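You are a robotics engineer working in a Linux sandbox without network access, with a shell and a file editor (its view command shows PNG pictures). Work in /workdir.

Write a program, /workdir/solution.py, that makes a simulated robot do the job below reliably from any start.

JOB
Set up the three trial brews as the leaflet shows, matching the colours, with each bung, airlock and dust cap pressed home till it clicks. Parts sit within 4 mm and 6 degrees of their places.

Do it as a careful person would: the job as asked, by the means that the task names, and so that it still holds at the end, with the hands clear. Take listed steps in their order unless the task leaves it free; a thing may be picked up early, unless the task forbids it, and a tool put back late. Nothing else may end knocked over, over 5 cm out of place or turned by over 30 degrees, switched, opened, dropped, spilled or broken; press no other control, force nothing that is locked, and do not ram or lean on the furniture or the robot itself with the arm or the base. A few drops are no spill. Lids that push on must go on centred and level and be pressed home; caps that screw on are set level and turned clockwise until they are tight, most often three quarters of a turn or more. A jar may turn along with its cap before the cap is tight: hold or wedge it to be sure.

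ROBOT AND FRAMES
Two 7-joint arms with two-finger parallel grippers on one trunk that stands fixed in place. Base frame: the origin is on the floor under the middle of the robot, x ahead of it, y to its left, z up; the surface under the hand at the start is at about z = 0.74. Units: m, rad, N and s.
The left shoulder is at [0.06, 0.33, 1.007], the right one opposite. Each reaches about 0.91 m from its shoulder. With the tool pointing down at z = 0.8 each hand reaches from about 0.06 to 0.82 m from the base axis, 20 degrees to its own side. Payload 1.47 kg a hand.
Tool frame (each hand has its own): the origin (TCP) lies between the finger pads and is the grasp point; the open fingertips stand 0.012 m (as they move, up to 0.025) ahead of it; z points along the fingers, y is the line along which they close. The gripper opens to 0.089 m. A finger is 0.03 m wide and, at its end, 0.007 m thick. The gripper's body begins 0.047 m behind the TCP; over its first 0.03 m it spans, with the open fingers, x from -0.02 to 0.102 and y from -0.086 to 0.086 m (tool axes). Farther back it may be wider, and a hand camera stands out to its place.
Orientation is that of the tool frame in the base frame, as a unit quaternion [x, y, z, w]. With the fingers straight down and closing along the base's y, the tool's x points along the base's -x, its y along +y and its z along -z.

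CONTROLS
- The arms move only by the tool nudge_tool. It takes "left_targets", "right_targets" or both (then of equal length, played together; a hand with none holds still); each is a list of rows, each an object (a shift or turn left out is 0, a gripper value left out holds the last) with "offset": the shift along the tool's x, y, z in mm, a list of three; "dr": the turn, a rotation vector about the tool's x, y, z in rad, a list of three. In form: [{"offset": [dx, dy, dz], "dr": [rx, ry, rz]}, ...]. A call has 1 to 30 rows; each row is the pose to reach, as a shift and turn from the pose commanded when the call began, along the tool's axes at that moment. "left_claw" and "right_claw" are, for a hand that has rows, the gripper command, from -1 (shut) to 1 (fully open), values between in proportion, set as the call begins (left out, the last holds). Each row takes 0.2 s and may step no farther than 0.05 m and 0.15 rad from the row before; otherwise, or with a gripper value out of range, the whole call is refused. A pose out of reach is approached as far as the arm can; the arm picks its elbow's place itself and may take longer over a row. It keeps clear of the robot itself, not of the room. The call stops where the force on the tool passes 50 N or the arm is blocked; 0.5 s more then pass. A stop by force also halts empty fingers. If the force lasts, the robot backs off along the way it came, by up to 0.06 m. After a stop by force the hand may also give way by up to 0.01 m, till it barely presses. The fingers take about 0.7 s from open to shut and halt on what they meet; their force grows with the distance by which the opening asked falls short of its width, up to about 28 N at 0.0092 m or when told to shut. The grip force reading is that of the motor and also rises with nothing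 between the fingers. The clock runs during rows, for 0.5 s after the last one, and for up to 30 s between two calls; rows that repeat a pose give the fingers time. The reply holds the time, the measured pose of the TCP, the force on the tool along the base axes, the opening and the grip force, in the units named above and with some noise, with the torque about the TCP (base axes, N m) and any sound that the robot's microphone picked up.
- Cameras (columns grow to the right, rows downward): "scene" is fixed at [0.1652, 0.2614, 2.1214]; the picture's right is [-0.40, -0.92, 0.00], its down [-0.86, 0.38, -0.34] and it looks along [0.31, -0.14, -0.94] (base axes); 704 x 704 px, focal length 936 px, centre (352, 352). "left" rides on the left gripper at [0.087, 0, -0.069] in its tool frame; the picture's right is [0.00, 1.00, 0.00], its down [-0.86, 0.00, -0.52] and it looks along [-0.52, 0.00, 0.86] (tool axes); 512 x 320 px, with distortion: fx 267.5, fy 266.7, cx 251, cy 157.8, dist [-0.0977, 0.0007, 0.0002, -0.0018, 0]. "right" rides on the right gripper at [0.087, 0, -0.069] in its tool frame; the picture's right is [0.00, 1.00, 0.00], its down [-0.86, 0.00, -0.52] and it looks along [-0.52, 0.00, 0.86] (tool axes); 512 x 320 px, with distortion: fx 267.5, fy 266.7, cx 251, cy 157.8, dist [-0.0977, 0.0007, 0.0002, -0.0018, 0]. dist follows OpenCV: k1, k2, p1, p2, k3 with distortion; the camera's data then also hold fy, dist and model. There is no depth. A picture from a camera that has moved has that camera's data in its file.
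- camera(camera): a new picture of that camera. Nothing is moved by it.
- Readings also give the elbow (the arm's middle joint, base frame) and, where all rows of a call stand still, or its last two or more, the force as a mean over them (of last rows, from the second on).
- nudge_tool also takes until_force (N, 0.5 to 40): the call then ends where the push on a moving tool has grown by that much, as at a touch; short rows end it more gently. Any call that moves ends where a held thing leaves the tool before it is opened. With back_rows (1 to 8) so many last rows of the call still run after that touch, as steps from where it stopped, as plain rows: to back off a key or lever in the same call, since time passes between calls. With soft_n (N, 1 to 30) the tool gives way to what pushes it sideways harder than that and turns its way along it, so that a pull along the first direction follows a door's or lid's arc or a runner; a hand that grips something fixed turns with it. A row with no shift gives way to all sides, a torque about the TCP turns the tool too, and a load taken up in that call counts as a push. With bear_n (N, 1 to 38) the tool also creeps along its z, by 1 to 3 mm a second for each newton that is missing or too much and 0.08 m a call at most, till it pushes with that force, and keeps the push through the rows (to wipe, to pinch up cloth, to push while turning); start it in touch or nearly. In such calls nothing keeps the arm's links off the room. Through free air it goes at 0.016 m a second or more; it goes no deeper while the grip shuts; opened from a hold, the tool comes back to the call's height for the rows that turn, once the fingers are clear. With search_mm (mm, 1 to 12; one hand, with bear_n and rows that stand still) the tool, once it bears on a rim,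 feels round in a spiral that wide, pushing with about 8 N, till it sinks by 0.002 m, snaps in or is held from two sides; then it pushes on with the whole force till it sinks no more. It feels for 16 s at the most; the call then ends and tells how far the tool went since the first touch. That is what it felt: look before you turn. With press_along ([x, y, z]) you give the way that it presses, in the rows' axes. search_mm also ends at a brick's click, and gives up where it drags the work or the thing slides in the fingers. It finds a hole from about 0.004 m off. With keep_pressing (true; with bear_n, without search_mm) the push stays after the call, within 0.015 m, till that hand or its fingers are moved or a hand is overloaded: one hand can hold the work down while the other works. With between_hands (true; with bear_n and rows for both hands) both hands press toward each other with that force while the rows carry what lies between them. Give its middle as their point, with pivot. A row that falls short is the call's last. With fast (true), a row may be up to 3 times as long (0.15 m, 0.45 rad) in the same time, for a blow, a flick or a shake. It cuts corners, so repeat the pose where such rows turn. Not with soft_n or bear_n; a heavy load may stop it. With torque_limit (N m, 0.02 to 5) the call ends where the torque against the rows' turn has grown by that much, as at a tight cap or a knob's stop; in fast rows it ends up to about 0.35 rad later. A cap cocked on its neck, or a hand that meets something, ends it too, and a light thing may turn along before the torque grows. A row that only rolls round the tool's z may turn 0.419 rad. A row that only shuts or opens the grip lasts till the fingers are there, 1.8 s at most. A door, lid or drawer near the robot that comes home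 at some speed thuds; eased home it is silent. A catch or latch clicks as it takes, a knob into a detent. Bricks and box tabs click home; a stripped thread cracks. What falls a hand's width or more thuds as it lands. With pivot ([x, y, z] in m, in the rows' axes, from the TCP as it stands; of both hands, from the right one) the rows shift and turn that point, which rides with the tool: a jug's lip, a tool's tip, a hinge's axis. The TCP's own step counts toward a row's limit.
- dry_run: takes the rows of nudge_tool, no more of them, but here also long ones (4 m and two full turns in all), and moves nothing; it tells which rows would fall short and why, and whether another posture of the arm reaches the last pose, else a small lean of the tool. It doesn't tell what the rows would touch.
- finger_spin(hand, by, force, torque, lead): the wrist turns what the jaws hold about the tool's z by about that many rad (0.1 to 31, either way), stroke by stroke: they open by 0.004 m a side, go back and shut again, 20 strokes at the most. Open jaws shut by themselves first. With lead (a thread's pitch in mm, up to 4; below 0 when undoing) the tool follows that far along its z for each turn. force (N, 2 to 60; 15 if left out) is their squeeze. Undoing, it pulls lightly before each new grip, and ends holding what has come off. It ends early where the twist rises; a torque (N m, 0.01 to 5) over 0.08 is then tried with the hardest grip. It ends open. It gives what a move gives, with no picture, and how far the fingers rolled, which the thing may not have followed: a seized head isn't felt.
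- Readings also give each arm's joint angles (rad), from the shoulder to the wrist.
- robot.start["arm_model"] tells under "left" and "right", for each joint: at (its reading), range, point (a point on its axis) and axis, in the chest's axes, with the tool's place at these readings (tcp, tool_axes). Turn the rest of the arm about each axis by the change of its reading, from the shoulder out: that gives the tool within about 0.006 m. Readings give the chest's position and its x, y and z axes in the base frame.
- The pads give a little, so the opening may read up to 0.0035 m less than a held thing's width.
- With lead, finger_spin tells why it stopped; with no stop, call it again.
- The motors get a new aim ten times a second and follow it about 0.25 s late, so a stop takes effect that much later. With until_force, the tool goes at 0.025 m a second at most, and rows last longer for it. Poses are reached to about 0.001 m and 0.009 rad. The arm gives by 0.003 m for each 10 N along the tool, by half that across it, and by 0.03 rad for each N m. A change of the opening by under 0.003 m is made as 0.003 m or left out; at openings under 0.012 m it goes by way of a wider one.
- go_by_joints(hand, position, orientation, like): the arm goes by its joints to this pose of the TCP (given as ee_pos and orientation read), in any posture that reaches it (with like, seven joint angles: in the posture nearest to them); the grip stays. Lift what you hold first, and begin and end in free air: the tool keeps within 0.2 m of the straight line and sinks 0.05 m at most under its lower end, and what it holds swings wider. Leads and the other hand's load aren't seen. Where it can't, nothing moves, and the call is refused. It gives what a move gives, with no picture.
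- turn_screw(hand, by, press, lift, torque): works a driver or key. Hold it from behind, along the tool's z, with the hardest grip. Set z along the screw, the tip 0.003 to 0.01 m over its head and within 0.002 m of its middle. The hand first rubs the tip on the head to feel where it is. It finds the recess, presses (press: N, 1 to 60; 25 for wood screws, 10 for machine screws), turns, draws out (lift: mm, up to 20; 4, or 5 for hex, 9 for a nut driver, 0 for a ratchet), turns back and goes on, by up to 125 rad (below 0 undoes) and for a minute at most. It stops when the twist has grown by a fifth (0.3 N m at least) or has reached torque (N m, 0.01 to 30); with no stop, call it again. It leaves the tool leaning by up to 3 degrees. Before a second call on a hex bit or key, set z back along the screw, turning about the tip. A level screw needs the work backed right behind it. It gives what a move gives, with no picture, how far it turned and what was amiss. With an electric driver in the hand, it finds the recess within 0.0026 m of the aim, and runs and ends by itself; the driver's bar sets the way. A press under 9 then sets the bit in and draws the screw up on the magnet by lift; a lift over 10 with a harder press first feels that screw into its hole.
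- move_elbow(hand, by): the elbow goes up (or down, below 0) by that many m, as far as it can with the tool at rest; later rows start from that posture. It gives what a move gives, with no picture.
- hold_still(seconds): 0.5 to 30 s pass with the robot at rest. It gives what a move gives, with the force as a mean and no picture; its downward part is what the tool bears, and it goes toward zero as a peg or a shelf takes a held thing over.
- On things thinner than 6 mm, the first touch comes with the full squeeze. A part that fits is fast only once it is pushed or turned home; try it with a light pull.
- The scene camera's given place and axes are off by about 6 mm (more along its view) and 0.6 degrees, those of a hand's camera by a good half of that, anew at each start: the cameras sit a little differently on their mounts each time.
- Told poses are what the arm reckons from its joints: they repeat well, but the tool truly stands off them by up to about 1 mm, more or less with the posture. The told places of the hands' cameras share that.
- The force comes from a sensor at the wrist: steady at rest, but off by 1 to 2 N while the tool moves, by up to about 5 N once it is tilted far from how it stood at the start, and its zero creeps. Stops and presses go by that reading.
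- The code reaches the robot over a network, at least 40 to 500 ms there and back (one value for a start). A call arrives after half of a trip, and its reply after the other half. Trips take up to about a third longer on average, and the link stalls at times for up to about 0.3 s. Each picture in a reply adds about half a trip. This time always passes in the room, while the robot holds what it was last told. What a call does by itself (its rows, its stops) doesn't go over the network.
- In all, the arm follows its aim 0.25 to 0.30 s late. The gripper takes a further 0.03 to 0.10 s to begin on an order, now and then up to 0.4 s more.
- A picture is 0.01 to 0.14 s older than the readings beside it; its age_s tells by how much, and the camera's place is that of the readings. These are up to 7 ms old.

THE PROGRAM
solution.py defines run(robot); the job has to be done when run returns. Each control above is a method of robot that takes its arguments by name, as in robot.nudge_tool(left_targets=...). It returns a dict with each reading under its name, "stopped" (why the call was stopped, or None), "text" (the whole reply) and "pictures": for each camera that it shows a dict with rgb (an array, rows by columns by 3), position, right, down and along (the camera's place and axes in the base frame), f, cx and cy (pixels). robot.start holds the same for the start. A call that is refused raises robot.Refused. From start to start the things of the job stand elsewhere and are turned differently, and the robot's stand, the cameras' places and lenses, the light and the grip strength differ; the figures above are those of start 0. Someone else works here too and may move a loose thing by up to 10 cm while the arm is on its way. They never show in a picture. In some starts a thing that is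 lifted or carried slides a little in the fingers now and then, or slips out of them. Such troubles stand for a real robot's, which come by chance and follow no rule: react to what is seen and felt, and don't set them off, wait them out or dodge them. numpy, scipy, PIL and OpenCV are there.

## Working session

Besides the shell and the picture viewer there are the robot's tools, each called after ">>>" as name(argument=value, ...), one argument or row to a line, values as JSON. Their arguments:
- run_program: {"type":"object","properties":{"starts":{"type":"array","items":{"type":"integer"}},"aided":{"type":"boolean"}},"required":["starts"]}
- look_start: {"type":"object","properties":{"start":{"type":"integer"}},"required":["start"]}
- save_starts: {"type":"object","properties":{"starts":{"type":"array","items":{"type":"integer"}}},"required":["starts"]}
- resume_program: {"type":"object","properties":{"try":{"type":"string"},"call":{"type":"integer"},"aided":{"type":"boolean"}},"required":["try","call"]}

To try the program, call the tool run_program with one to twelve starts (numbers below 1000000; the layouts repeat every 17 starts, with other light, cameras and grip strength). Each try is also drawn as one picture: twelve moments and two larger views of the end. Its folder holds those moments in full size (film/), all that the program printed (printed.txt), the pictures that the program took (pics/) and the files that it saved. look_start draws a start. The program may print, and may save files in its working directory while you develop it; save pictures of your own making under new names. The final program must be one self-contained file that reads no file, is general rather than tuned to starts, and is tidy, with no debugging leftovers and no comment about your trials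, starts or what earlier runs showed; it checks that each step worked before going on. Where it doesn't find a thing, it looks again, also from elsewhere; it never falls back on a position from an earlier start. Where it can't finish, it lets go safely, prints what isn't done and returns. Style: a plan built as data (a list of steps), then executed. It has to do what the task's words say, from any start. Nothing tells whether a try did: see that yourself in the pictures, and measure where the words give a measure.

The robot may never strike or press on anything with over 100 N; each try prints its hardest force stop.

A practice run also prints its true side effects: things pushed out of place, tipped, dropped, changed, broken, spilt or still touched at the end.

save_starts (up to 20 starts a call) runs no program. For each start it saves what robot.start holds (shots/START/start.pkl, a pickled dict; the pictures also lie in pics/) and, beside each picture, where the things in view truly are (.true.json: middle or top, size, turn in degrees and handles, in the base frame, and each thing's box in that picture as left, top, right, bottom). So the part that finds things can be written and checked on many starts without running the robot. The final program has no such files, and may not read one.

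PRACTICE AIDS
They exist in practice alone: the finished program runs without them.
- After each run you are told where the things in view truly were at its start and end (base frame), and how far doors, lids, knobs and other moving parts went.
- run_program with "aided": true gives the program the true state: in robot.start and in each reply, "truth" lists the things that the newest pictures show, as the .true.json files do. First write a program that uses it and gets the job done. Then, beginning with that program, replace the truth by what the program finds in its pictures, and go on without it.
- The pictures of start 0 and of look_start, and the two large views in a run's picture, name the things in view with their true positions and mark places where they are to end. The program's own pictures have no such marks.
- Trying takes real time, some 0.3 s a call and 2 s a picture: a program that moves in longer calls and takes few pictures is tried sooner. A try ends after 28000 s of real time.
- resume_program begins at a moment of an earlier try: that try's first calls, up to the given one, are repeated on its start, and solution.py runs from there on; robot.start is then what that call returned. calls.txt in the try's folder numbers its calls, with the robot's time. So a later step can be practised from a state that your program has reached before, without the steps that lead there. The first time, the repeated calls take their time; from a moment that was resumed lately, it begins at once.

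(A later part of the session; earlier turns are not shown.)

View /workdir/v/a.png

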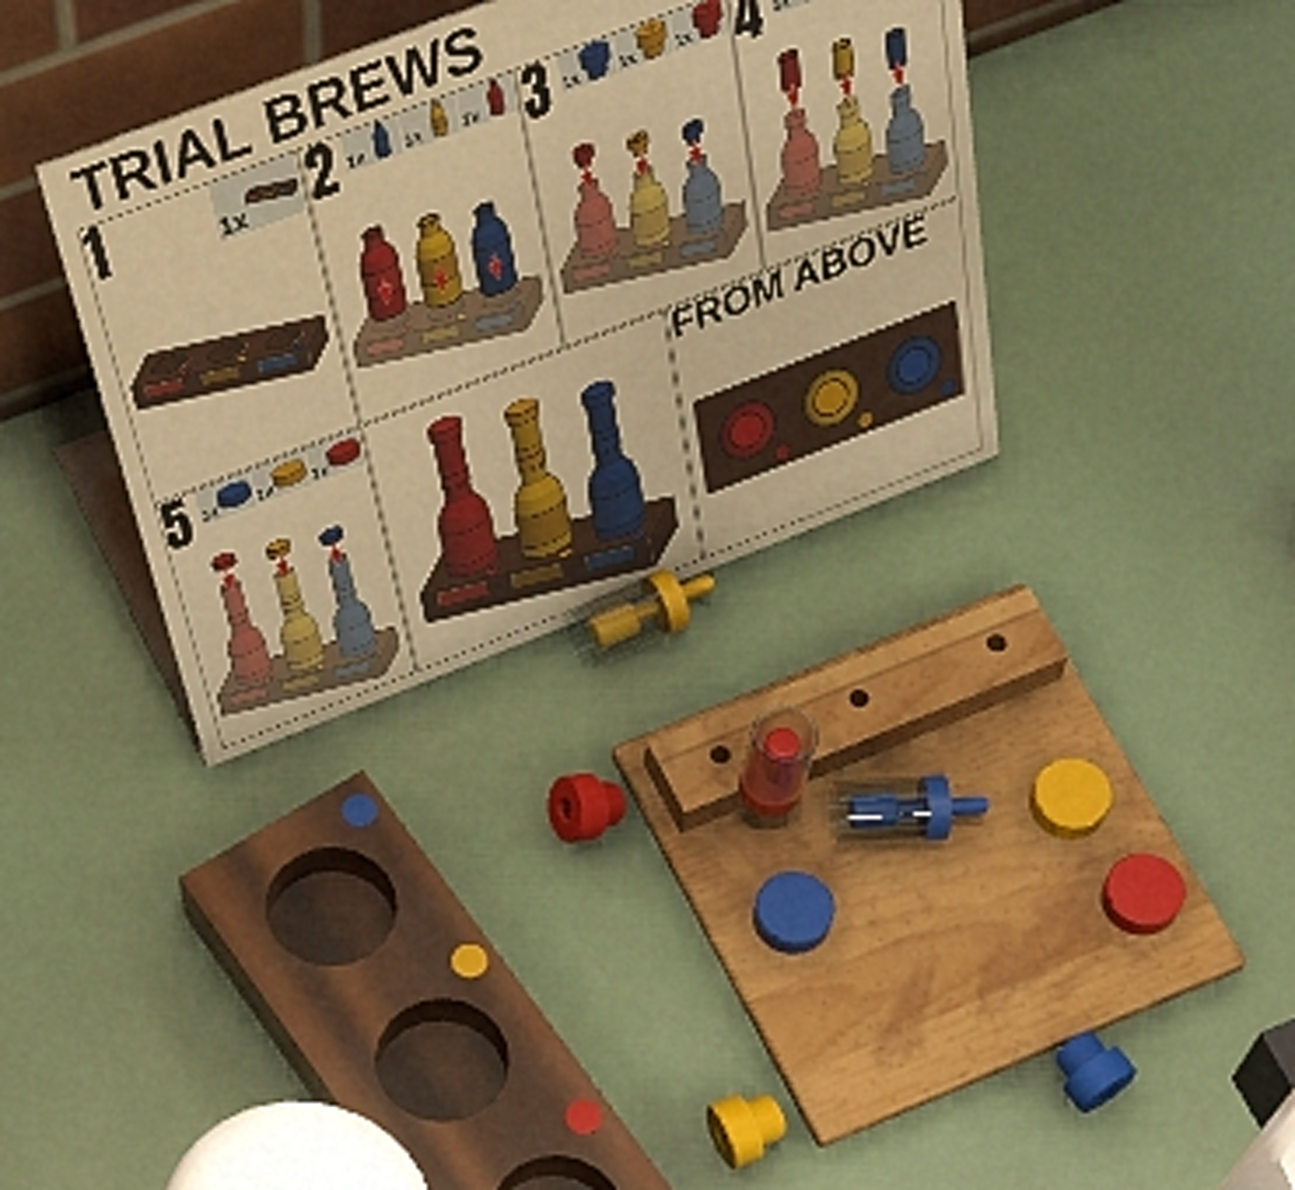

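View /workdir/v/m0.png

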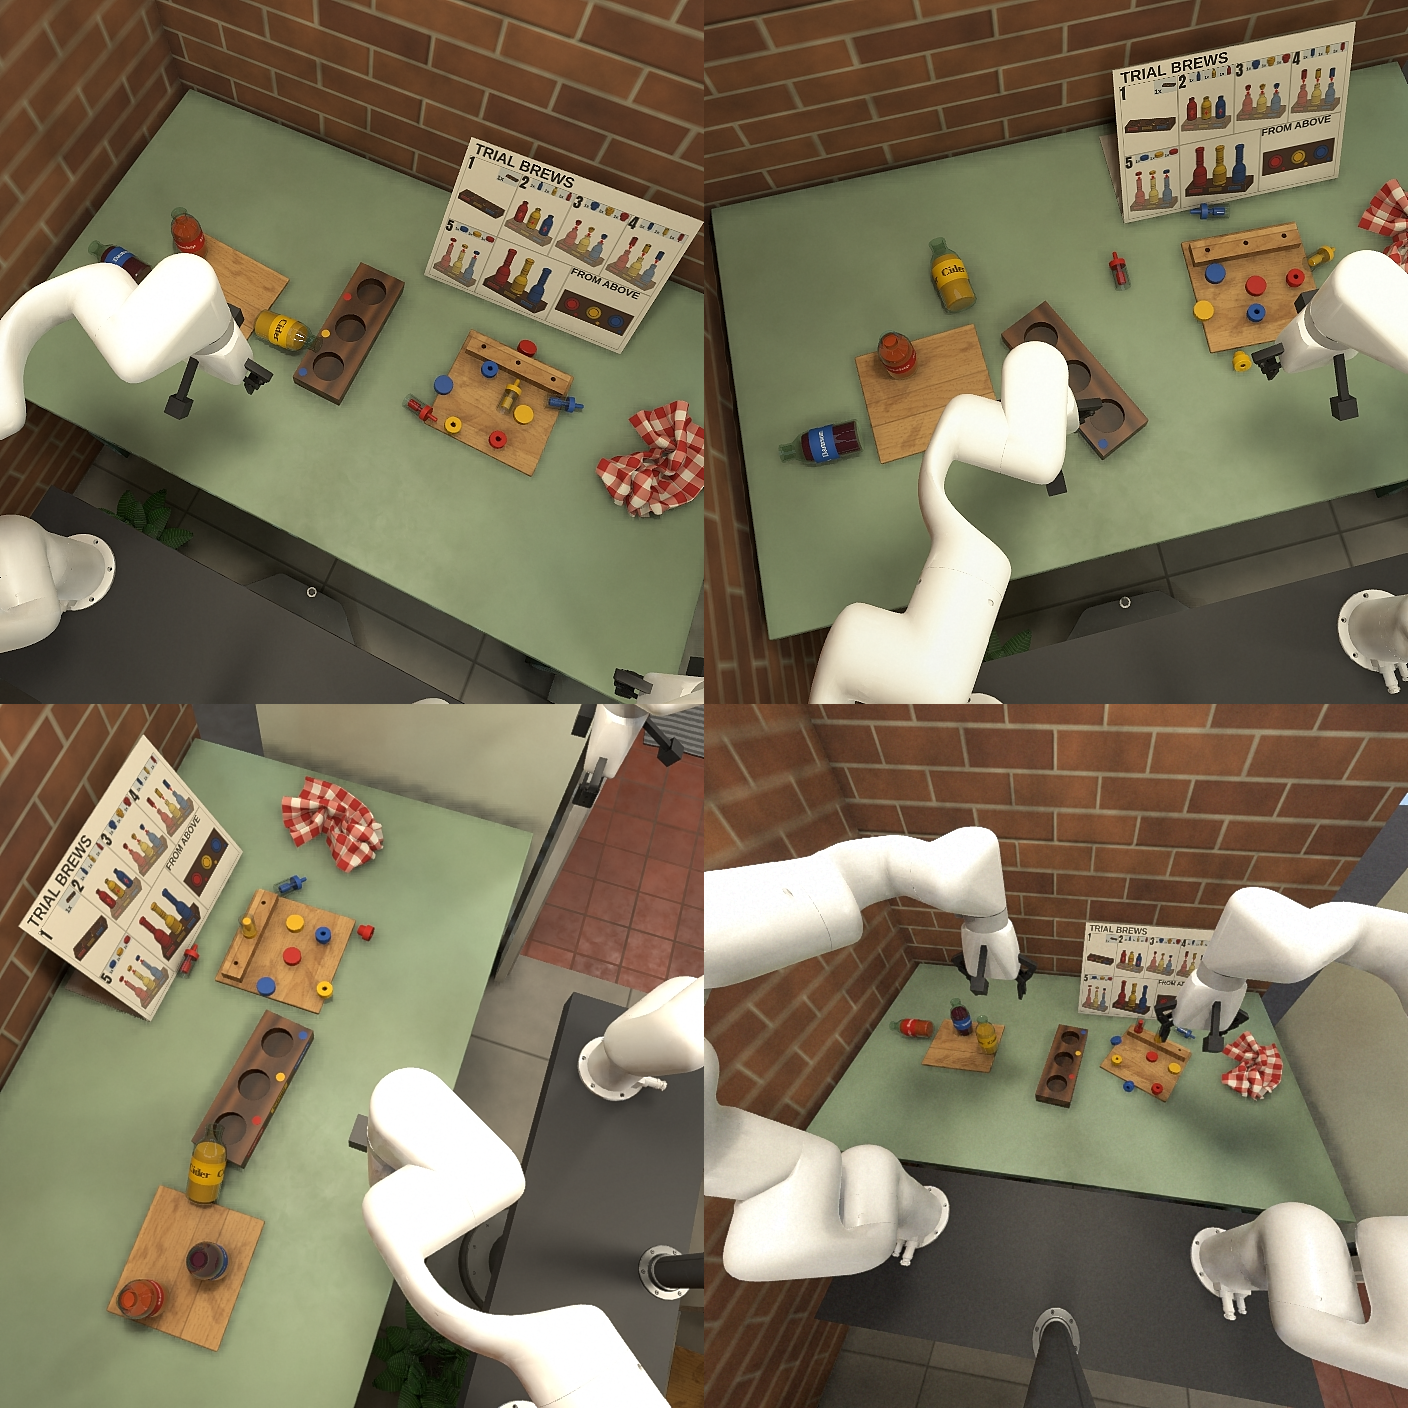

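View /workdir/v/m1.png

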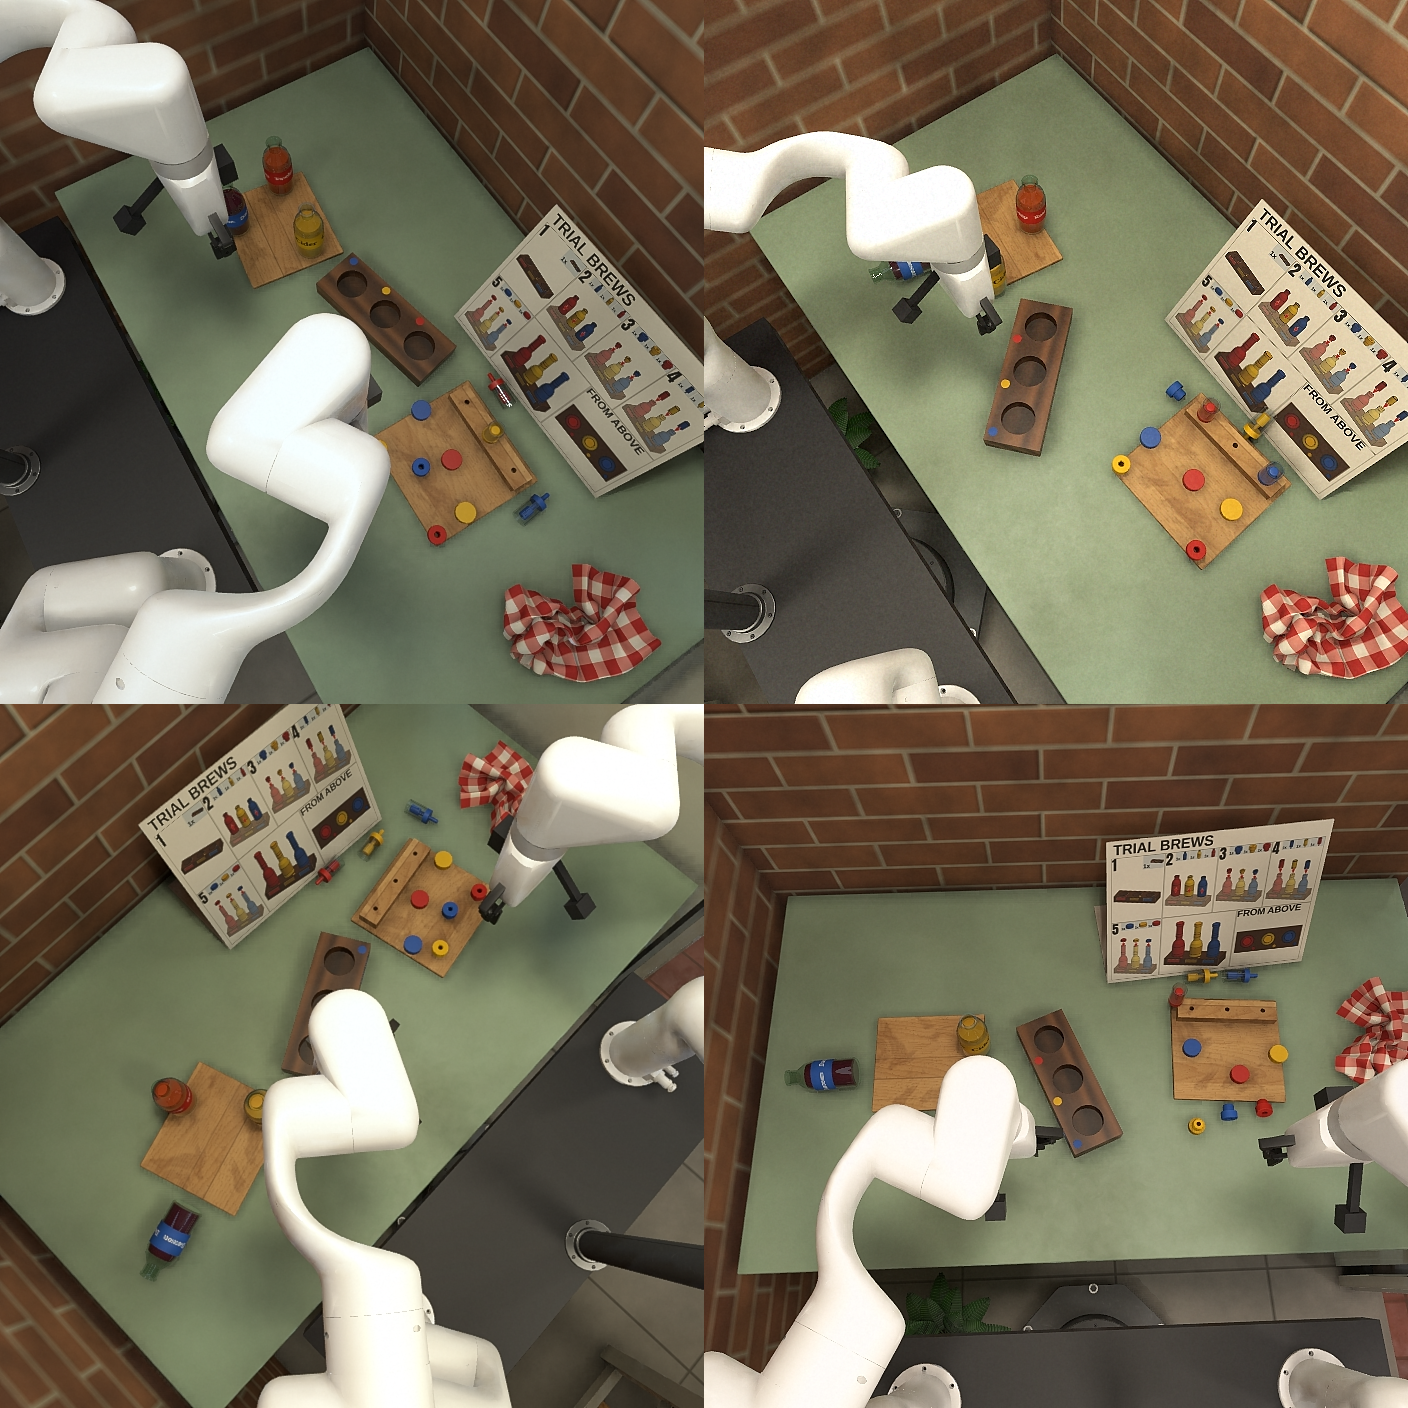

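View /workdir/v/m2.png

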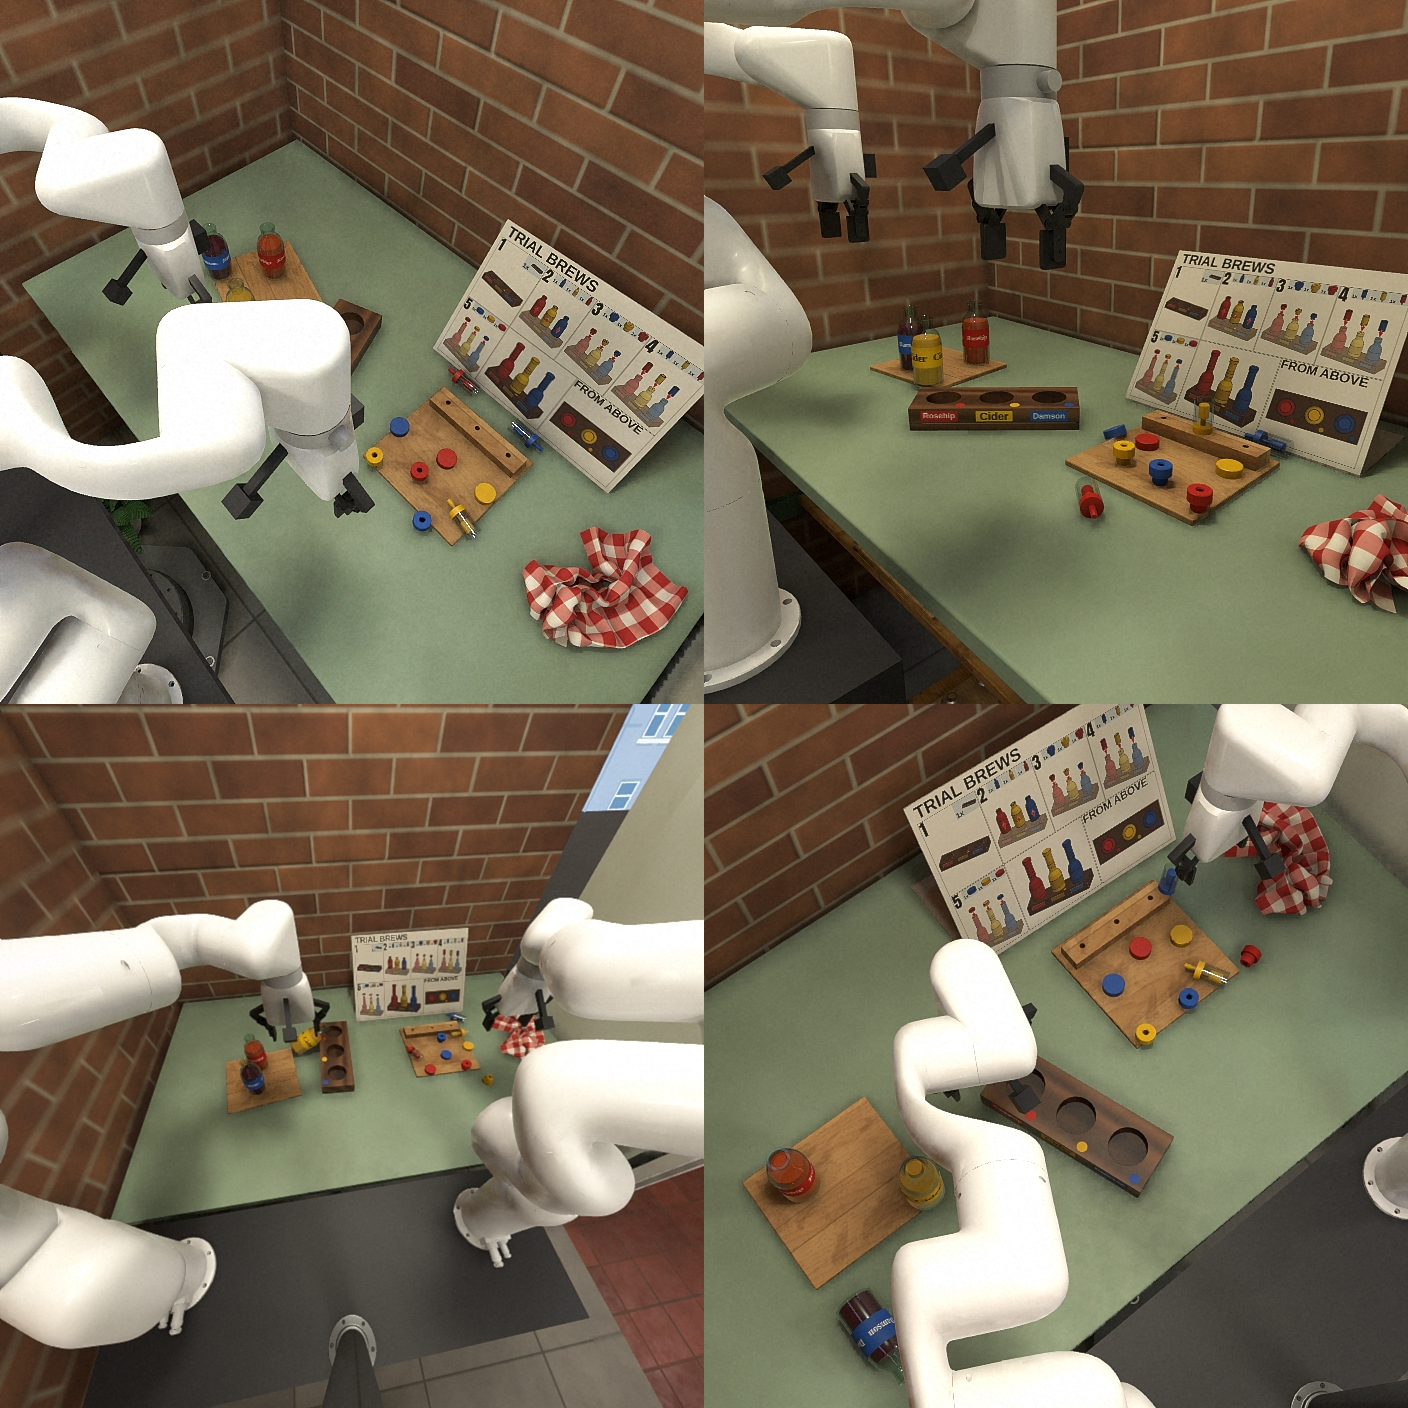

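View /workdir/v/m3.png

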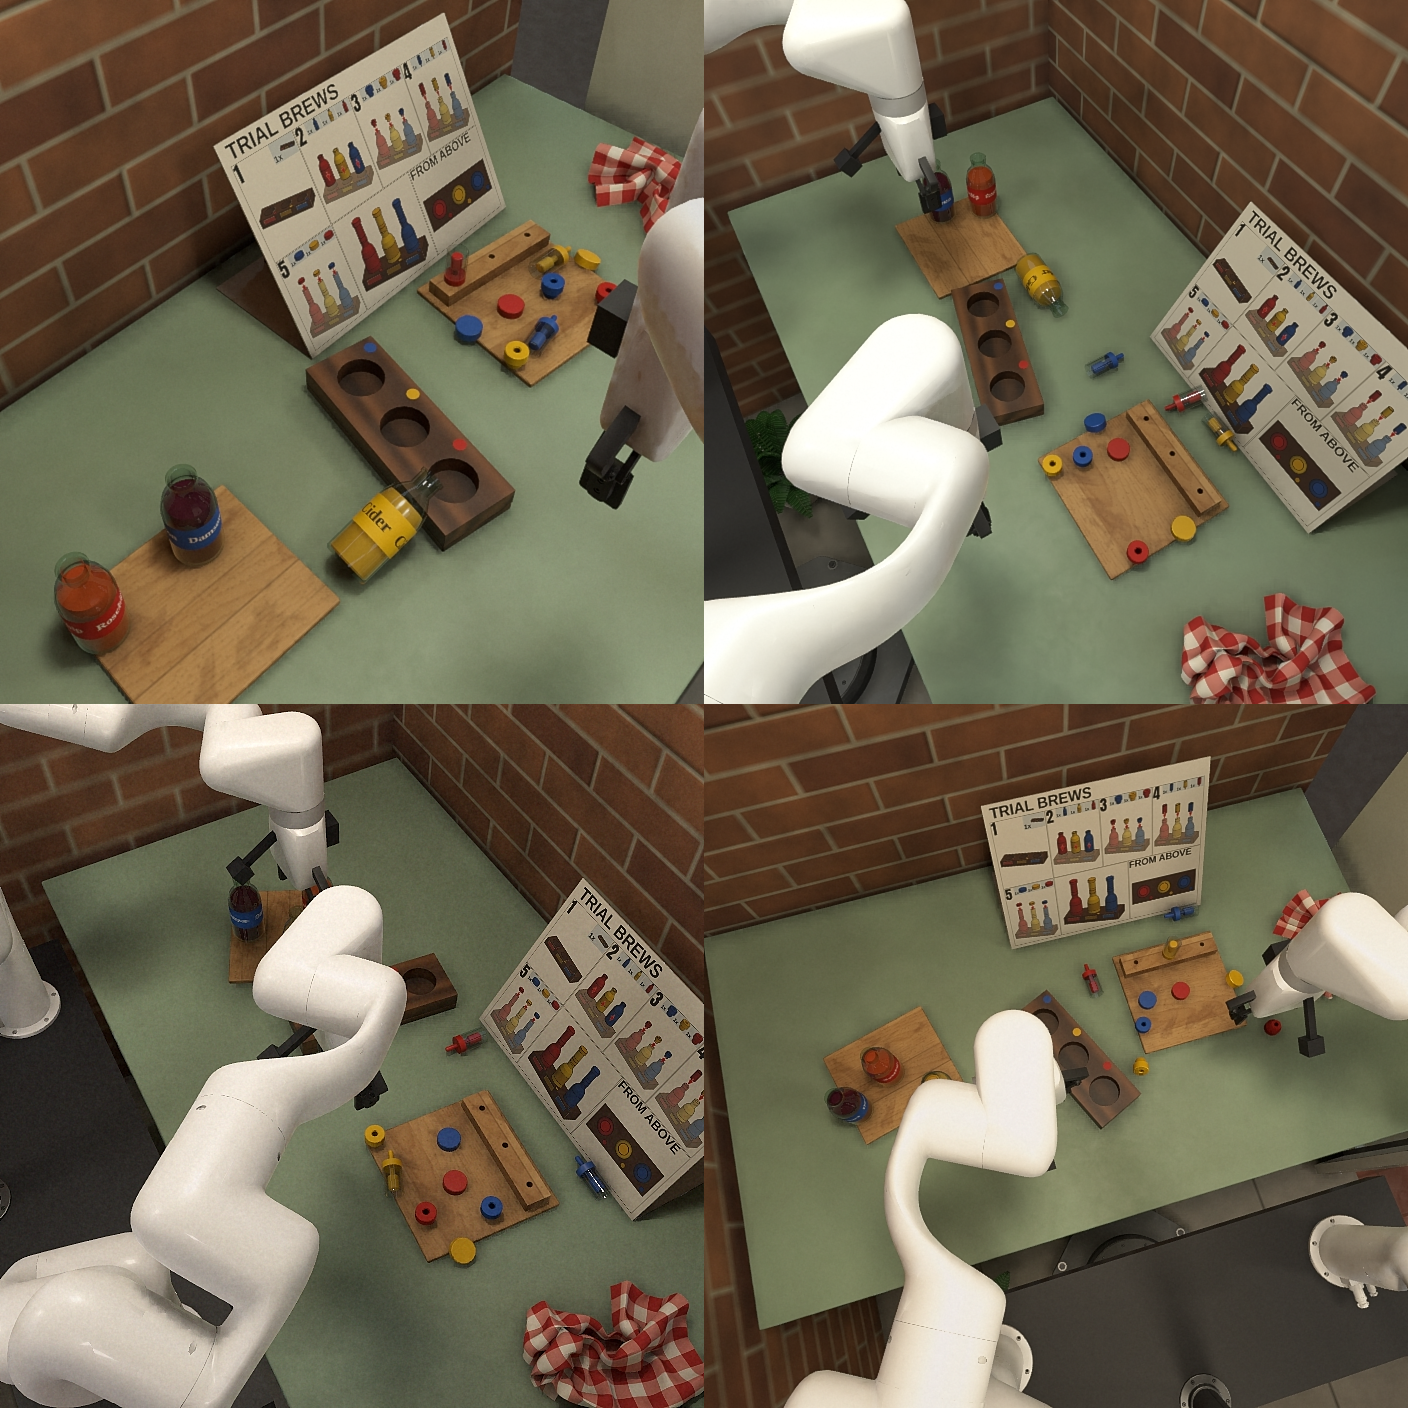

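```bash
cd /workdir; python3 -c "
import json,pickle,numpy as np
for s in range(17):
    st=pickle.load(open(f'shots/{s}/start.pkl','rb'))
    seen={}
    for c in ['scene','left','right']:
        for t in json.load(open(f'shots/{s}/pics/000_{c}.true.json'))['things']:
            seen[(t['name'],tuple(t['centre']))]=t
    print('==',s,'L',st['left_ee_pos'],'R',st['right_ee_pos'],'chest',st['chest position'],'cam',st['pictures']['scene']['position'],st['pictures']['scene']['f'], st['pictures']['left']['f'],st['pictures']['right']['f'], st['arm_model']['left']['point'][0])
    for k in sorted(seen):
        t=seen[k]
        print('  ',t['name'][:12],*t['centre'],'y',t['yaw'],'t',t['tilt'],'z',t['foot_top_z'][0],{a:b for a,b in t.items() if a not in('name','centre','yaw','tilt','foot_top_z','size','box')} or '')
"
```

```text
== 0 L [0.4362, 0.1536, 1.04] R [0.3547, -0.166, 1.0941] chest [-0.0001, -0.0002, 1.0069] cam [0.1652 0.2614 2.1214] 935.7 267.5 267.5 [0.06, 0.33, 0.0]
   airlock 0.695 -0.258 0.765 y -138.0 t 90 z 0.75 
   airlock 0.729 -0.202 0.788 y 81.0 t 1 z 0.752 
   airlock 0.844 -0.195 0.754 y -177.0 t 90 z 0.736 
   bored bung 0.55 -0.276 0.755 y -81.0 t 90 z 0.735 
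   bored bung 0.587 -0.123 0.755 y 179.0 t 90 z 0.735 
   bored bung 0.762 -0.127 0.754 y -54.0 t 67 z 0.73 
   bottle board 0.689 0.339 0.745 y -75.0 t 0 z 0.74 
   bottle holde 0.663 -0.006 0.76 y 9.0 t 0 z 0.74 
   dust cap 0.616 -0.339 0.756 y 104.0 t 0 z 0.75 
   dust cap 0.673 -0.332 0.756 y -90.0 t 0 z 0.75 
   dust cap 0.673 -0.188 0.756 y -90.0 t 0 z 0.75 
   trial bottle 0.463 0.372 0.769 y 110.0 t 90 z 0.73 
   trial bottle 0.722 0.252 0.817 y 59.0 t 0 z 0.75 
   trial bottle 0.757 0.4 0.817 y -141.0 t 0 z 0.75 
== 1 L [0.4224, 0.1887, 1.0411] R [0.2812, -0.5236, 1.013] chest [0.0001, -0.0, 1.0071] cam [ 0.1988 -0.1275  1.9586] 661.3 267.5 267.5 [0.06, 0.33, 0.0]
   airlock 0.584 -0.088 0.762 y 131.0 t 103 z 0.735 
   airlock 0.683 -0.229 0.764 y 87.0 t 90 z 0.746 
   airlock 0.713 -0.325 0.765 y 16.0 t 90 z 0.747 
   bored bung 0.579 -0.153 0.764 y -54.0 t 0 z 0.75 
   bored bung 0.59 -0.237 0.764 y -10.0 t 0 z 0.75 
   bored bung 0.713 -0.173 0.764 y 112.0 t 0 z 0.75 
   bottle board 0.637 0.387 0.745 y -95.0 t 0 z 0.74 
   bottle holde 0.67 0.103 0.76 y 178.0 t 0 z 0.74 
   dust cap 0.65 -0.106 0.756 y -93.0 t 0 z 0.75 
   dust cap 0.661 -0.264 0.756 y 79.0 t 0 z 0.75 
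   dust cap 0.794 -0.224 0.753 y 157.0 t 23 z 0.738 
   trial bottle 0.598 0.594 0.769 y -6.0 t 90 z 0.73 
   trial bottle 0.606 0.203 0.784 y 55.0 t 76 z 0.735 
   trial bottle 0.698 0.479 0.817 y -75.0 t 0 z 0.75 
== 2 L [0.4441, 0.1294, 1.03] R [0.4398, -0.2391, 1.0889] chest [0.0, -0.0001, 1.007] cam [0.1565 0.169  2.2289] 877.2 267.5 267.5 [0.06, 0.33, 0.0]
   airlock 0.699 -0.455 0.759 y -152.0 t 75 z 0.73 
   airlock 0.764 -0.09 0.755 y 88.0 t 90 z 0.738 
   airlock 0.838 -0.285 0.755 y -12.0 t 90 z 0.733 
   airlock boar 0.678 -0.322 0.756 y -92.0 t 0 z 0.74 
   bored bung 0.545 -0.254 0.754 y -112.0 t 67 z 0.729 
   bored bung 0.619 -0.302 0.764 y -82.0 t 0 z 0.75 
   bored bung 0.666 -0.391 0.764 y -92.0 t 0 z 0.75 
   bottle board 0.623 0.293 0.745 y -87.0 t 0 z 0.74 
   bottle holde 0.58 0.042 0.76 y -155.0 t 0 z 0.74 
   dust cap 0.65 -0.216 0.756 y 48.0 t 0 z 0.75 
   dust cap 0.673 -0.322 0.756 y -92.0 t 0 z 0.75 
   dust cap 0.714 -0.258 0.756 y -2.0 t 0 z 0.75 
   trial bottle 0.569 0.485 0.769 y -180.0 t 90 z 0.728 
   trial bottle 0.682 0.326 0.817 y -102.0 t 0 z 0.75 
   trial bottle 0.825 0.211 0.769 y 98.0 t 90 z 0.735 
== 3 L [0.3895, 0.0401, 1.0922] R [0.2859, -0.6607, 1.071] chest [-0.0002, 0.0001, 1.0072] cam [0.3886 0.1929 1.9117] 659.3 267.5 267.5 [0.06, 0.33, 0.0]
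   airlock 0.769 -0.498 0.758 y -32.0 t 78 z 0.732 
   airlock 0.803 -0.36 0.788 y -90.0 t 0 z 0.752 
   airlock 0.899 -0.271 0.754 y -179.0 t 90 z 0.736 
   bored bung 0.591 -0.447 0.755 y -98.0 t 90 z 0.734 
   bored bung 0.62 -0.292 0.764 y 134.0 t 0 z 0.75 
   bored bung 0.664 -0.403 0.764 y -85.0 t 0 z 0.75 
   bottle holde 0.674 -0.069 0.76 y -96.0 t 0 z 0.74 
   dust cap 0.709 -0.345 0.756 y -136.0 t 0 z 0.75 
   dust cap 0.73 -0.416 0.756 y -24.0 t 0 z 0.75 
   dust cap 0.733 -0.267 0.756 y -113.0 t 0 z 0.75 
   trial bottle 0.625 0.239 0.817 y -14.0 t 0 z 0.75 
   trial bottle 0.69 0.09 0.801 y 174.0 t 55 z 0.733 
   trial bottle 0.7 0.326 0.817 y 81.0 t 0 z 0.75 
== 4 L [0.4587, 0.1985, 1.0846] R [0.4145, -0.2055, 1.0434] chest [0.0, 0.0001, 1.007] cam [-0.0235  0.0101  1.4946] 300.4 267.5 267.5 [0.06, 0.33, 0.0]
   airlock 0.646 -0.237 0.788 y -118.0 t 0 z 0.752 
   airlock 0.679 -0.173 0.788 y -118.0 t 0 z 0.752 
   airlock 0.707 -0.335 0.755 y 144.0 t 90 z 0.733 
   airlock boar 0.579 -0.202 0.756 y -118.0 t 0 z 0.74 
   bored bung 0.458 -0.219 0.764 y -122.0 t 0 z 0.75 
   bored bung 0.47 -0.144 0.754 y -165.0 t 68 z 0.731 
   bored bung 0.546 -0.103 0.764 y -118.0 t 0 z 0.75 
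   bottle board 0.565 0.39 0.745 y -90.0 t 0 z 0.74 
   bottle holde 0.521 0.057 0.76 y -7.0 t 0 z 0.74 
   dust cap 0.548 -0.281 0.756 y -21.0 t 0 z 0.75 
   dust cap 0.585 -0.216 0.756 y 19.0 t 0 z 0.75 
   dust cap 0.641 -0.103 0.754 y -102.0 t 29 z 0.738 Traceback (most recent call last):
  File "<string>", line 12, in <module>
    print('  ',t['name'][:12],*t['centre'],'y',t['yaw'],'t',t['tilt'],'z',t['foot_top_z'][0],{a:b for a,b in t.items() if a not in('name','centre','yaw','tilt','foot_top_z','size','box')} or '')
                                               ~^^^^^^^
KeyError: 'yaw'
```

```bash
cd /workdir; python3 -c "
import json,pickle,numpy as np
for s in range(4,17):
    st=pickle.load(open(f'shots/{s}/start.pkl','rb'))
    seen={}
    for c in ['scene','left','right']:
        for t in json.load(open(f'shots/{s}/pics/000_{c}.true.json'))['things']:
            seen[(t['name'],tuple(t['centre']))]=t
    print('==',s,'L',st['left_ee_pos'],'R',st['right_ee_pos'],'cam',st['pictures']['scene']['position'],st['pictures']['scene']['f'], st['pictures']['scene'].get('dist'))
    d={}
    for k in sorted(seen):
        t=seen[k]
        if 'yaw' not in t or t['name'] not in ('airlock','bored bung','dust cap','trial bottle','bottle holder','bottle board'):
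            if s<6: print(t)
            if 'yaw' not in t: continue
        d.setdefault(t['name'],[]).append('%g %g %g t%d'%(*t['centre'],t['tilt'])+(' y%d'%t['yaw'] if 'bo' in t['name'] and 'bung' not in t['name'] else ''))
    for k,v in d.items(): print('  ',k,' | '.join(v))
"
```

```text
== 4 L [0.4587, 0.1985, 1.0846] R [0.4145, -0.2055, 1.0434] cam [-0.0235  0.0101  1.4946] 300.4 None
{'name': 'airlock board', 'centre': [0.579, -0.202, 0.756], 'size': [0.22, 0.22, 0.032], 'yaw': -118.0, 'tilt': 0, 'foot_top_z': [0.74, 0.772], 'box': [175, 84, 349, 237]}
{'name': 'gingham napkin', 'centre': [0.576, -0.518, 0.761], 'corners': [[0.697, -0.498, 0.744], [0.521, -0.425, 0.74], [0.487, -0.539, 0.74], [0.687, -0.619, 0.756]], 'top_z': 0.801, 'own_corners': [[0.541, -0.467, 0.74], [0.487, -0.539, 0.74], [0.686, -0.616, 0.74], [0.647, -0.449, 0.74]], 'lies_open': 0.32, 'box': [31, 113, 126, 242]}
   airlock 0.646 -0.237 0.788 t0 | 0.679 -0.173 0.788 t0 | 0.707 -0.335 0.755 t90
   airlock board 0.579 -0.202 0.756 t0 y-118
   bored bung 0.458 -0.219 0.764 t0 | 0.47 -0.144 0.754 t68 | 0.546 -0.103 0.764 t0
   bottle board 0.565 0.39 0.745 t0 y-90
   bottle holder 0.521 0.057 0.76 t0 y-7
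   dust cap 0.548 -0.281 0.756 t0 | 0.585 -0.216 0.756 t0 | 0.641 -0.103 0.754 t29
   trial bottle 0.554 0.303 0.817 t0 y102 | 0.593 0.579 0.769 t90 y1 | 0.616 0.404 0.817 t0 y-19
== 5 L [0.3892, 0.042, 1.0868] R [0.3829, -0.3087, 1.1004] cam [ 0.313  -0.457   1.8033] 588.4 None
{'name': 'airlock board', 'centre': [0.576, -0.395, 0.756], 'size': [0.22, 0.22, 0.032], 'yaw': -91.0, 'tilt': 0, 'foot_top_z': [0.74, 0.772], 'box': [138, 110, 266, 214]}
   airlock 0.646 -0.538 0.755 t90 | 0.651 -0.397 0.788 t0 | 0.723 -0.335 0.755 t90
   airlock board 0.576 -0.395 0.756 t0 y-91
   bored bung 0.468 -0.313 0.764 t0 | 0.473 -0.487 0.764 t0 | 0.514 -0.378 0.764 t0
   bottle board 0.545 0.191 0.745 t0 y-97
   bottle holder 0.617 -0.102 0.76 t0 y103
   dust cap 0.538 -0.483 0.756 t0 | 0.571 -0.395 0.756 t0 | 0.575 -0.291 0.756 t0
   trial bottle 0.473 0.238 0.817 t0 y174 | 0.578 0.115 0.817 t0 y-165 | 0.599 0.279 0.817 t0 y8
== 6 L [0.4459, 0.124, 0.991] R [0.3267, -0.6294, 1.0167] cam [ 0.2668 -0.3322  1.8861] 662.7 None
   airlock 0.695 -0.198 0.788 t0 | 0.703 -0.341 0.788 t0 | 0.751 -0.267 0.775 t50
   bored bung 0.521 -0.177 0.764 t0 | 0.529 -0.359 0.764 t0 | 0.69 -0.133 0.755 t90
   bottle board 0.617 0.341 0.745 t0 y-99
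   bottle holder 0.497 0.052 0.76 t0 y-139
   dust cap 0.596 -0.169 0.756 t0 | 0.606 -0.271 0.756 t0 | 0.623 -0.346 0.756 t0
   trial bottle 0.436 0.383 0.769 t90 y-101 | 0.551 0.251 0.817 t0 y-94 | 0.697 0.32 0.817 t0 y24
== 7 L [0.3708, 0.125, 1.0875] R [0.3952, -0.2404, 1.0744] cam [0.2605 0.2333 1.9307] 630.5 None
   airlock 0.692 -0.427 0.754 t90 | 0.72 -0.307 0.754 t90 | 0.741 -0.198 0.755 t90
   airlock board 0.55 -0.283 0.756 t0 y-80
   bored bung 0.464 -0.224 0.764 t0 | 0.488 -0.366 0.764 t0 | 0.504 -0.298 0.764 t0
   bottle board 0.52 0.328 0.745 t0 y-73
   bottle holder 0.542 0.01 0.76 t0 y-61
   dust cap 0.511 -0.199 0.756 t0 | 0.566 -0.28 0.756 t0 | 0.589 -0.376 0.756 t0
   trial bottle 0.444 0.511 0.769 t90 y15 | 0.485 0.231 0.817 t0 y-33 | 0.614 0.326 0.817 t0 y99
== 8 L [0.4294, 0.1721, 1.0579] R [0.3987, -0.2358, 1.0995] cam [0.2624 0.0986 1.892 ] 603.7 None
   airlock 0.775 -0.161 0.788 t1 | 0.835 -0.308 0.754 t90 | 0.836 -0.224 0.754 t90
   bored bung 0.517 -0.18 0.754 t180 | 0.542 -0.244 0.755 t90 | 0.549 -0.313 0.755 t70
   bottle board 0.668 0.34 0.745 t0 y-90
   bottle holder 0.612 0.065 0.76 t0 y-158
   dust cap 0.617 -0.275 0.756 t0 | 0.656 -0.358 0.756 t0 | 0.676 -0.187 0.756 t0
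   trial bottle 0.459 0.327 0.769 t90 y-90 | 0.64 0.544 0.769 t90 y4 | 0.696 0.245 0.817 t0 y71
== 9 L [0.4594, 0.0518, 1.0134] R [0.4073, -0.3389, 1.0835] cam [ 0.2612 -0.5467  1.6991] 563.8 None
   airlock 0.609 -0.45 0.765 t90 | 0.816 -0.429 0.755 t90 | 0.819 -0.268 0.755 t91
   airlock board 0.677 -0.36 0.756 t0 y-90
   bored bung 0.557 -0.409 0.754 t0 | 0.574 -0.274 0.764 t0 | 0.613 -0.347 0.764 t0
   bottle board 0.681 0.196 0.745 t0 y-107
   bottle holder 0.65 -0.061 0.76 t0 y-159
   dust cap 0.654 -0.258 0.756 t0 | 0.672 -0.36 0.756 t0 | 0.673 -0.449 0.756 t0
   trial bottle 0.582 0.129 0.817 t0 y17 | 0.628 0.291 0.817 t0 y166 | 0.72 0.212 0.817 t0 y35
== 10 L [0.3866, 0.0632, 1.0586] R [0.387, -0.368, 1.0657] cam [-0.0215 -0.8558  1.1362] 595.1 None
   airlock 0.455 -0.41 0.755 t90 | 0.703 -0.41 0.788 t0 | 0.773 -0.48 0.755 t91
   airlock board 0.628 -0.41 0.756 t0 y-90
   bored bung 0.543 -0.511 0.764 t0 | 0.562 -0.438 0.764 t0 | 0.571 -0.367 0.764 t0
   bottle board 0.633 0.207 0.745 t0 y-83
   bottle holder 0.554 -0.097 0.76 t0 y-43
   dust cap 0.636 -0.294 0.754 t28 | 0.639 -0.356 0.756 t0 | 0.653 -0.487 0.756 t0
   trial bottle 0.553 0.119 0.817 t0 y160 | 0.58 0.22 0.817 t0 y76 | 0.704 0.166 0.817 t0 y92
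== 11 L [0.4605, 0.047, 1.0164] R [0.4274, -0.4711, 1.0007] cam [-0.023  -0.0135  1.4967] 284.5 None
   airlock 0.557 -0.312 0.765 t90 | 0.616 -0.498 0.765 t90 | 0.71 -0.527 0.755 t90
   airlock board 0.578 -0.41 0.756 t0 y-90
   bored bung 0.42 -0.518 0.754 t180 | 0.476 -0.464 0.764 t0 | 0.603 -0.427 0.764 t0
   bottle board 0.542 0.19 0.745 t0 y-82
   bottle holder 0.591 -0.053 0.76 t0 y177
   dust cap 0.484 -0.349 0.756 t0 | 0.535 -0.422 0.756 t0 | 0.56 -0.511 0.756 t0
   trial bottle 0.5 0.201 0.817 t0 y142 | 0.591 0.197 0.817 t0 y-82 | 0.646 0.023 0.797 t61 y154
== 12 L [0.5063, 0.1068, 1.002] R [0.5561, -0.3268, 1.0194] cam [0.1107 0.3148 2.1584] 967.1 None
   airlock 0.495 -0.315 0.765 t90 | 0.651 -0.368 0.787 t7 | 0.68 -0.027 0.755 t90
   airlock board 0.578 -0.26 0.756 t0 y-90
   bored bung 0.473 -0.168 0.764 t0 | 0.476 -0.395 0.755 t90 | 0.477 -0.261 0.764 t0
   bottle board 0.568 0.34 0.745 t0 y-90
   bottle holder 0.434 0.002 0.76 t0 y-161
   dust cap 0.573 -0.332 0.756 t0 | 0.573 -0.188 0.756 t0 | 0.597 -0.265 0.756 t0
   trial bottle 0.353 0.414 0.769 t90 y-90 | 0.488 0.244 0.817 t0 y25 | 0.611 0.381 0.817 t0 y-14
   trial brew leaflet 0.827 -0.249 0.873 t0
== 13 L [0.3523, 0.1704, 1.0997] R [0.4161, -0.2028, 1.0224] cam [0.2544 0.5833 1.6296] 874.0 None
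   airlock 0.598 -0.155 0.765 t90 | 0.668 -0.281 0.765 t90 | 0.741 -0.149 0.788 t0
   airlock board 0.657 -0.21 0.756 t0 y-98
   bored bung 0.573 -0.271 0.764 t0 | 0.6 -0.099 0.764 t0 | 0.638 -0.234 0.764 t0
   bottle holder 0.625 0.091 0.76 t0 y-12
   dust cap 0.638 -0.326 0.753 t25 | 0.661 -0.173 0.756 t0 | 0.678 -0.102 0.756 t0
   trial bottle 0.552 0.201 0.788 t71 y170 | 0.698 0.479 0.817 t0 y-67 | 0.7 0.349 0.817 t0 y32
== 14 L [0.5815, 0.2885, 1.0142] R [0.4194, -0.1953, 1.028] cam [ 0.3821 -0.4729  1.685 ] 630.7 None
   airlock 0.761 -0.006 0.755 t90 | 0.834 -0.139 0.759 t71 | 0.851 -0.217 0.755 t90
   airlock board 0.678 -0.21 0.756 t0 y-90
   bored bung 0.579 -0.131 0.764 t0 | 0.618 -0.31 0.764 t0 | 0.628 -0.142 0.764 t0
   bottle board 0.668 0.39 0.745 t0 y-90
   bottle holder 0.605 0.114 0.76 t0 y76
   dust cap 0.682 -0.095 0.755 t30 | 0.688 -0.156 0.756 t0 | 0.701 -0.313 0.756 t0
   trial bottle 0.666 0.476 0.817 t0 y-13 | 0.746 0.19 0.769 t90 y-1 | 0.749 0.447 0.817 t0 y-83
== 15 L [0.5045, 0.1058, 1.0094] R [0.4002, -0.2324, 1.0529] cam [ 0.1328 -0.7592  1.9433] 871.8 None
   airlock 0.459 -0.259 0.765 t90 | 0.688 -0.102 0.754 t90 | 0.721 -0.401 0.755 t90
   airlock board 0.555 -0.298 0.756 t0 y-94
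   bored bung 0.465 -0.194 0.764 t0 | 0.467 -0.341 0.764 t0 | 0.555 -0.379 0.764 t0
   bottle board 0.534 0.267 0.745 t0 y-116
   bottle holder 0.587 0.041 0.76 t0 y173
   dust cap 0.488 -0.409 0.754 t27 | 0.535 -0.314 0.756 t0 | 0.566 -0.247 0.756 t0
   trial bottle 0.477 0.3 0.817 t0 y180 | 0.526 0.181 0.817 t0 y-25 | 0.6 0.258 0.817 t0 y-90
== 16 L [0.4353, 0.1562, 1.0618] R [0.4849, -0.2457, 1.0037] cam [0.2845 0.1592 1.8202] 563.0 None
   airlock 0.699 -0.042 0.754 t90 | 0.703 -0.21 0.788 t0 | 0.792 -0.271 0.755 t90
   airlock board 0.628 -0.21 0.756 t0 y-90
   bored bung 0.497 -0.082 0.754 t67 | 0.498 -0.366 0.754 t180 | 0.571 -0.109 0.764 t0
   bottle board 0.621 0.392 0.745 t0 y-76
   bottle holder 0.546 0.043 0.76 t0 y24
   dust cap 0.617 -0.328 0.754 t25 | 0.623 -0.21 0.756 t0 | 0.623 -0.138 0.756 t0
   trial bottle 0.548 0.305 0.817 t0 y114 | 0.566 0.472 0.817 t0 y14 | 0.622 0.398 0.817 t0 y72
```

>>> look_start(
  start=10,
)

```text
clock: 0.0
left_ee_pos: [0.3866, 0.0632, 1.0586]
left_orientation: [0.0, 1.0, 0.0, 0.0]
left_force: [0.0, 0.0, 0.0]
left_ft_torque: [0.0, 0.0, 0.0]
left_finger_gap: 0.0888
left_grip_force: 0.0
left_joint angles: [0.581, -0.197, 0.094, 1.988, 0.019, 1.349, -2.473]
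left_elbow: [0.052, 0.329, 1.3052]
right_ee_pos: [0.387, -0.368, 1.0657]
right_orientation: [0.0, 1.0, 0.0, 0.001]
right_force: [0.0, 0.0, 0.0]
right_ft_torque: [0.0, 0.0, 0.0]
right_finger_gap: 0.0888
right_grip_force: 0.1
right_joint angles: [-1.11, -0.731, 0.688, 2.21, 0.438, 1.541, 2.567]
right_elbow: [0.016, -0.1671, 1.252]
chest position: [0.0001, -0.0, 1.007]
chest axes: [[1.0, -0.0002, 0.0], [0.0002, 1.0, 0.0], [0.0, 0.0, 1.0]]
pictures: runs/002_start10/pics/000_scene.png, runs/002_start10/pics/000_right.png, runs/002_start10/pics/000_left.png
```

View /workdir/runs/002_start10/pics/000_scene.png

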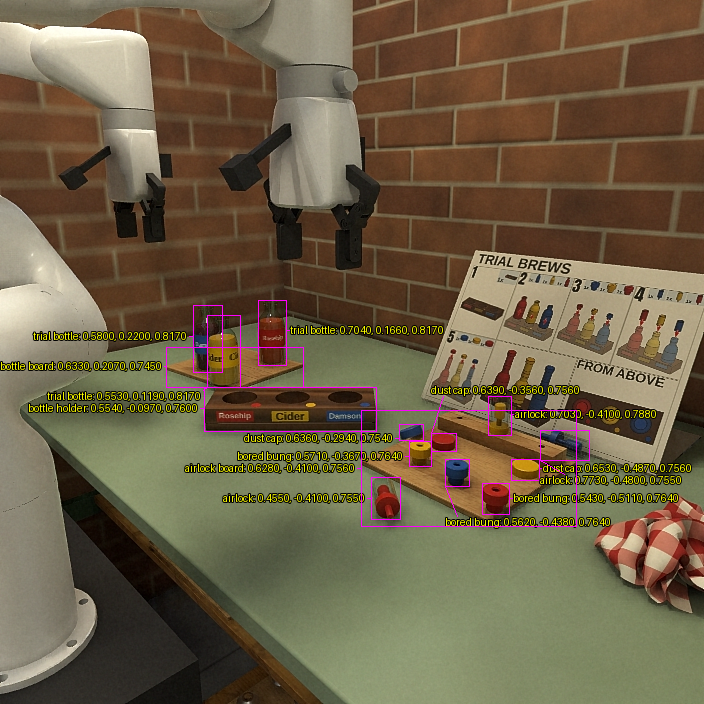

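```bash
cd /workdir; grep -h leaflet -o -r shots/*/pics/*.true.json | wc -l; python3 -c "
import json,glob
for f in sorted(glob.glob('shots/*/pics/*.true.json')):
    for t in json.load(open(f))['things']:
        if 'leaflet' in t['name']: print(f,t)
"; python3 -c "
import cv2,numpy as np
ims=[]
for s in [0,4,8,10,11,13]:
  ims.append(np.hstack([cv2.imread(f'shots/{s}/pics/000_{c}.png') for c in ['left','right']]))
cv2.imwrite('v/a.png',np.vstack(ims[:4]))
"
```

```text
3
shots/12/pics/000_left.true.json {'name': 'trial brew leaflet', 'centre': [0.827, -0.249, 0.873], 'size': [0.42, 0.193, 0.265], 'yaw': -92.0, 'tilt': 0, 'foot_top_z': [0.74, 1.005], 'box': [-32, 206, 180, 351]}
shots/12/pics/000_right.true.json {'name': 'trial brew leaflet', 'centre': [0.827, -0.249, 0.873], 'size': [0.42, 0.193, 0.265], 'yaw': -92.0, 'tilt': 0, 'foot_top_z': [0.74, 1.005], 'box': [143, 183, 458, 350]}
shots/12/pics/000_scene.true.json {'name': 'trial brew leaflet', 'centre': [0.827, -0.249, 0.873], 'size': [0.42, 0.193, 0.265], 'yaw': -92.0, 'tilt': 0, 'foot_top_z': [0.74, 1.005], 'box': [199, 0, 472, 251]}
```

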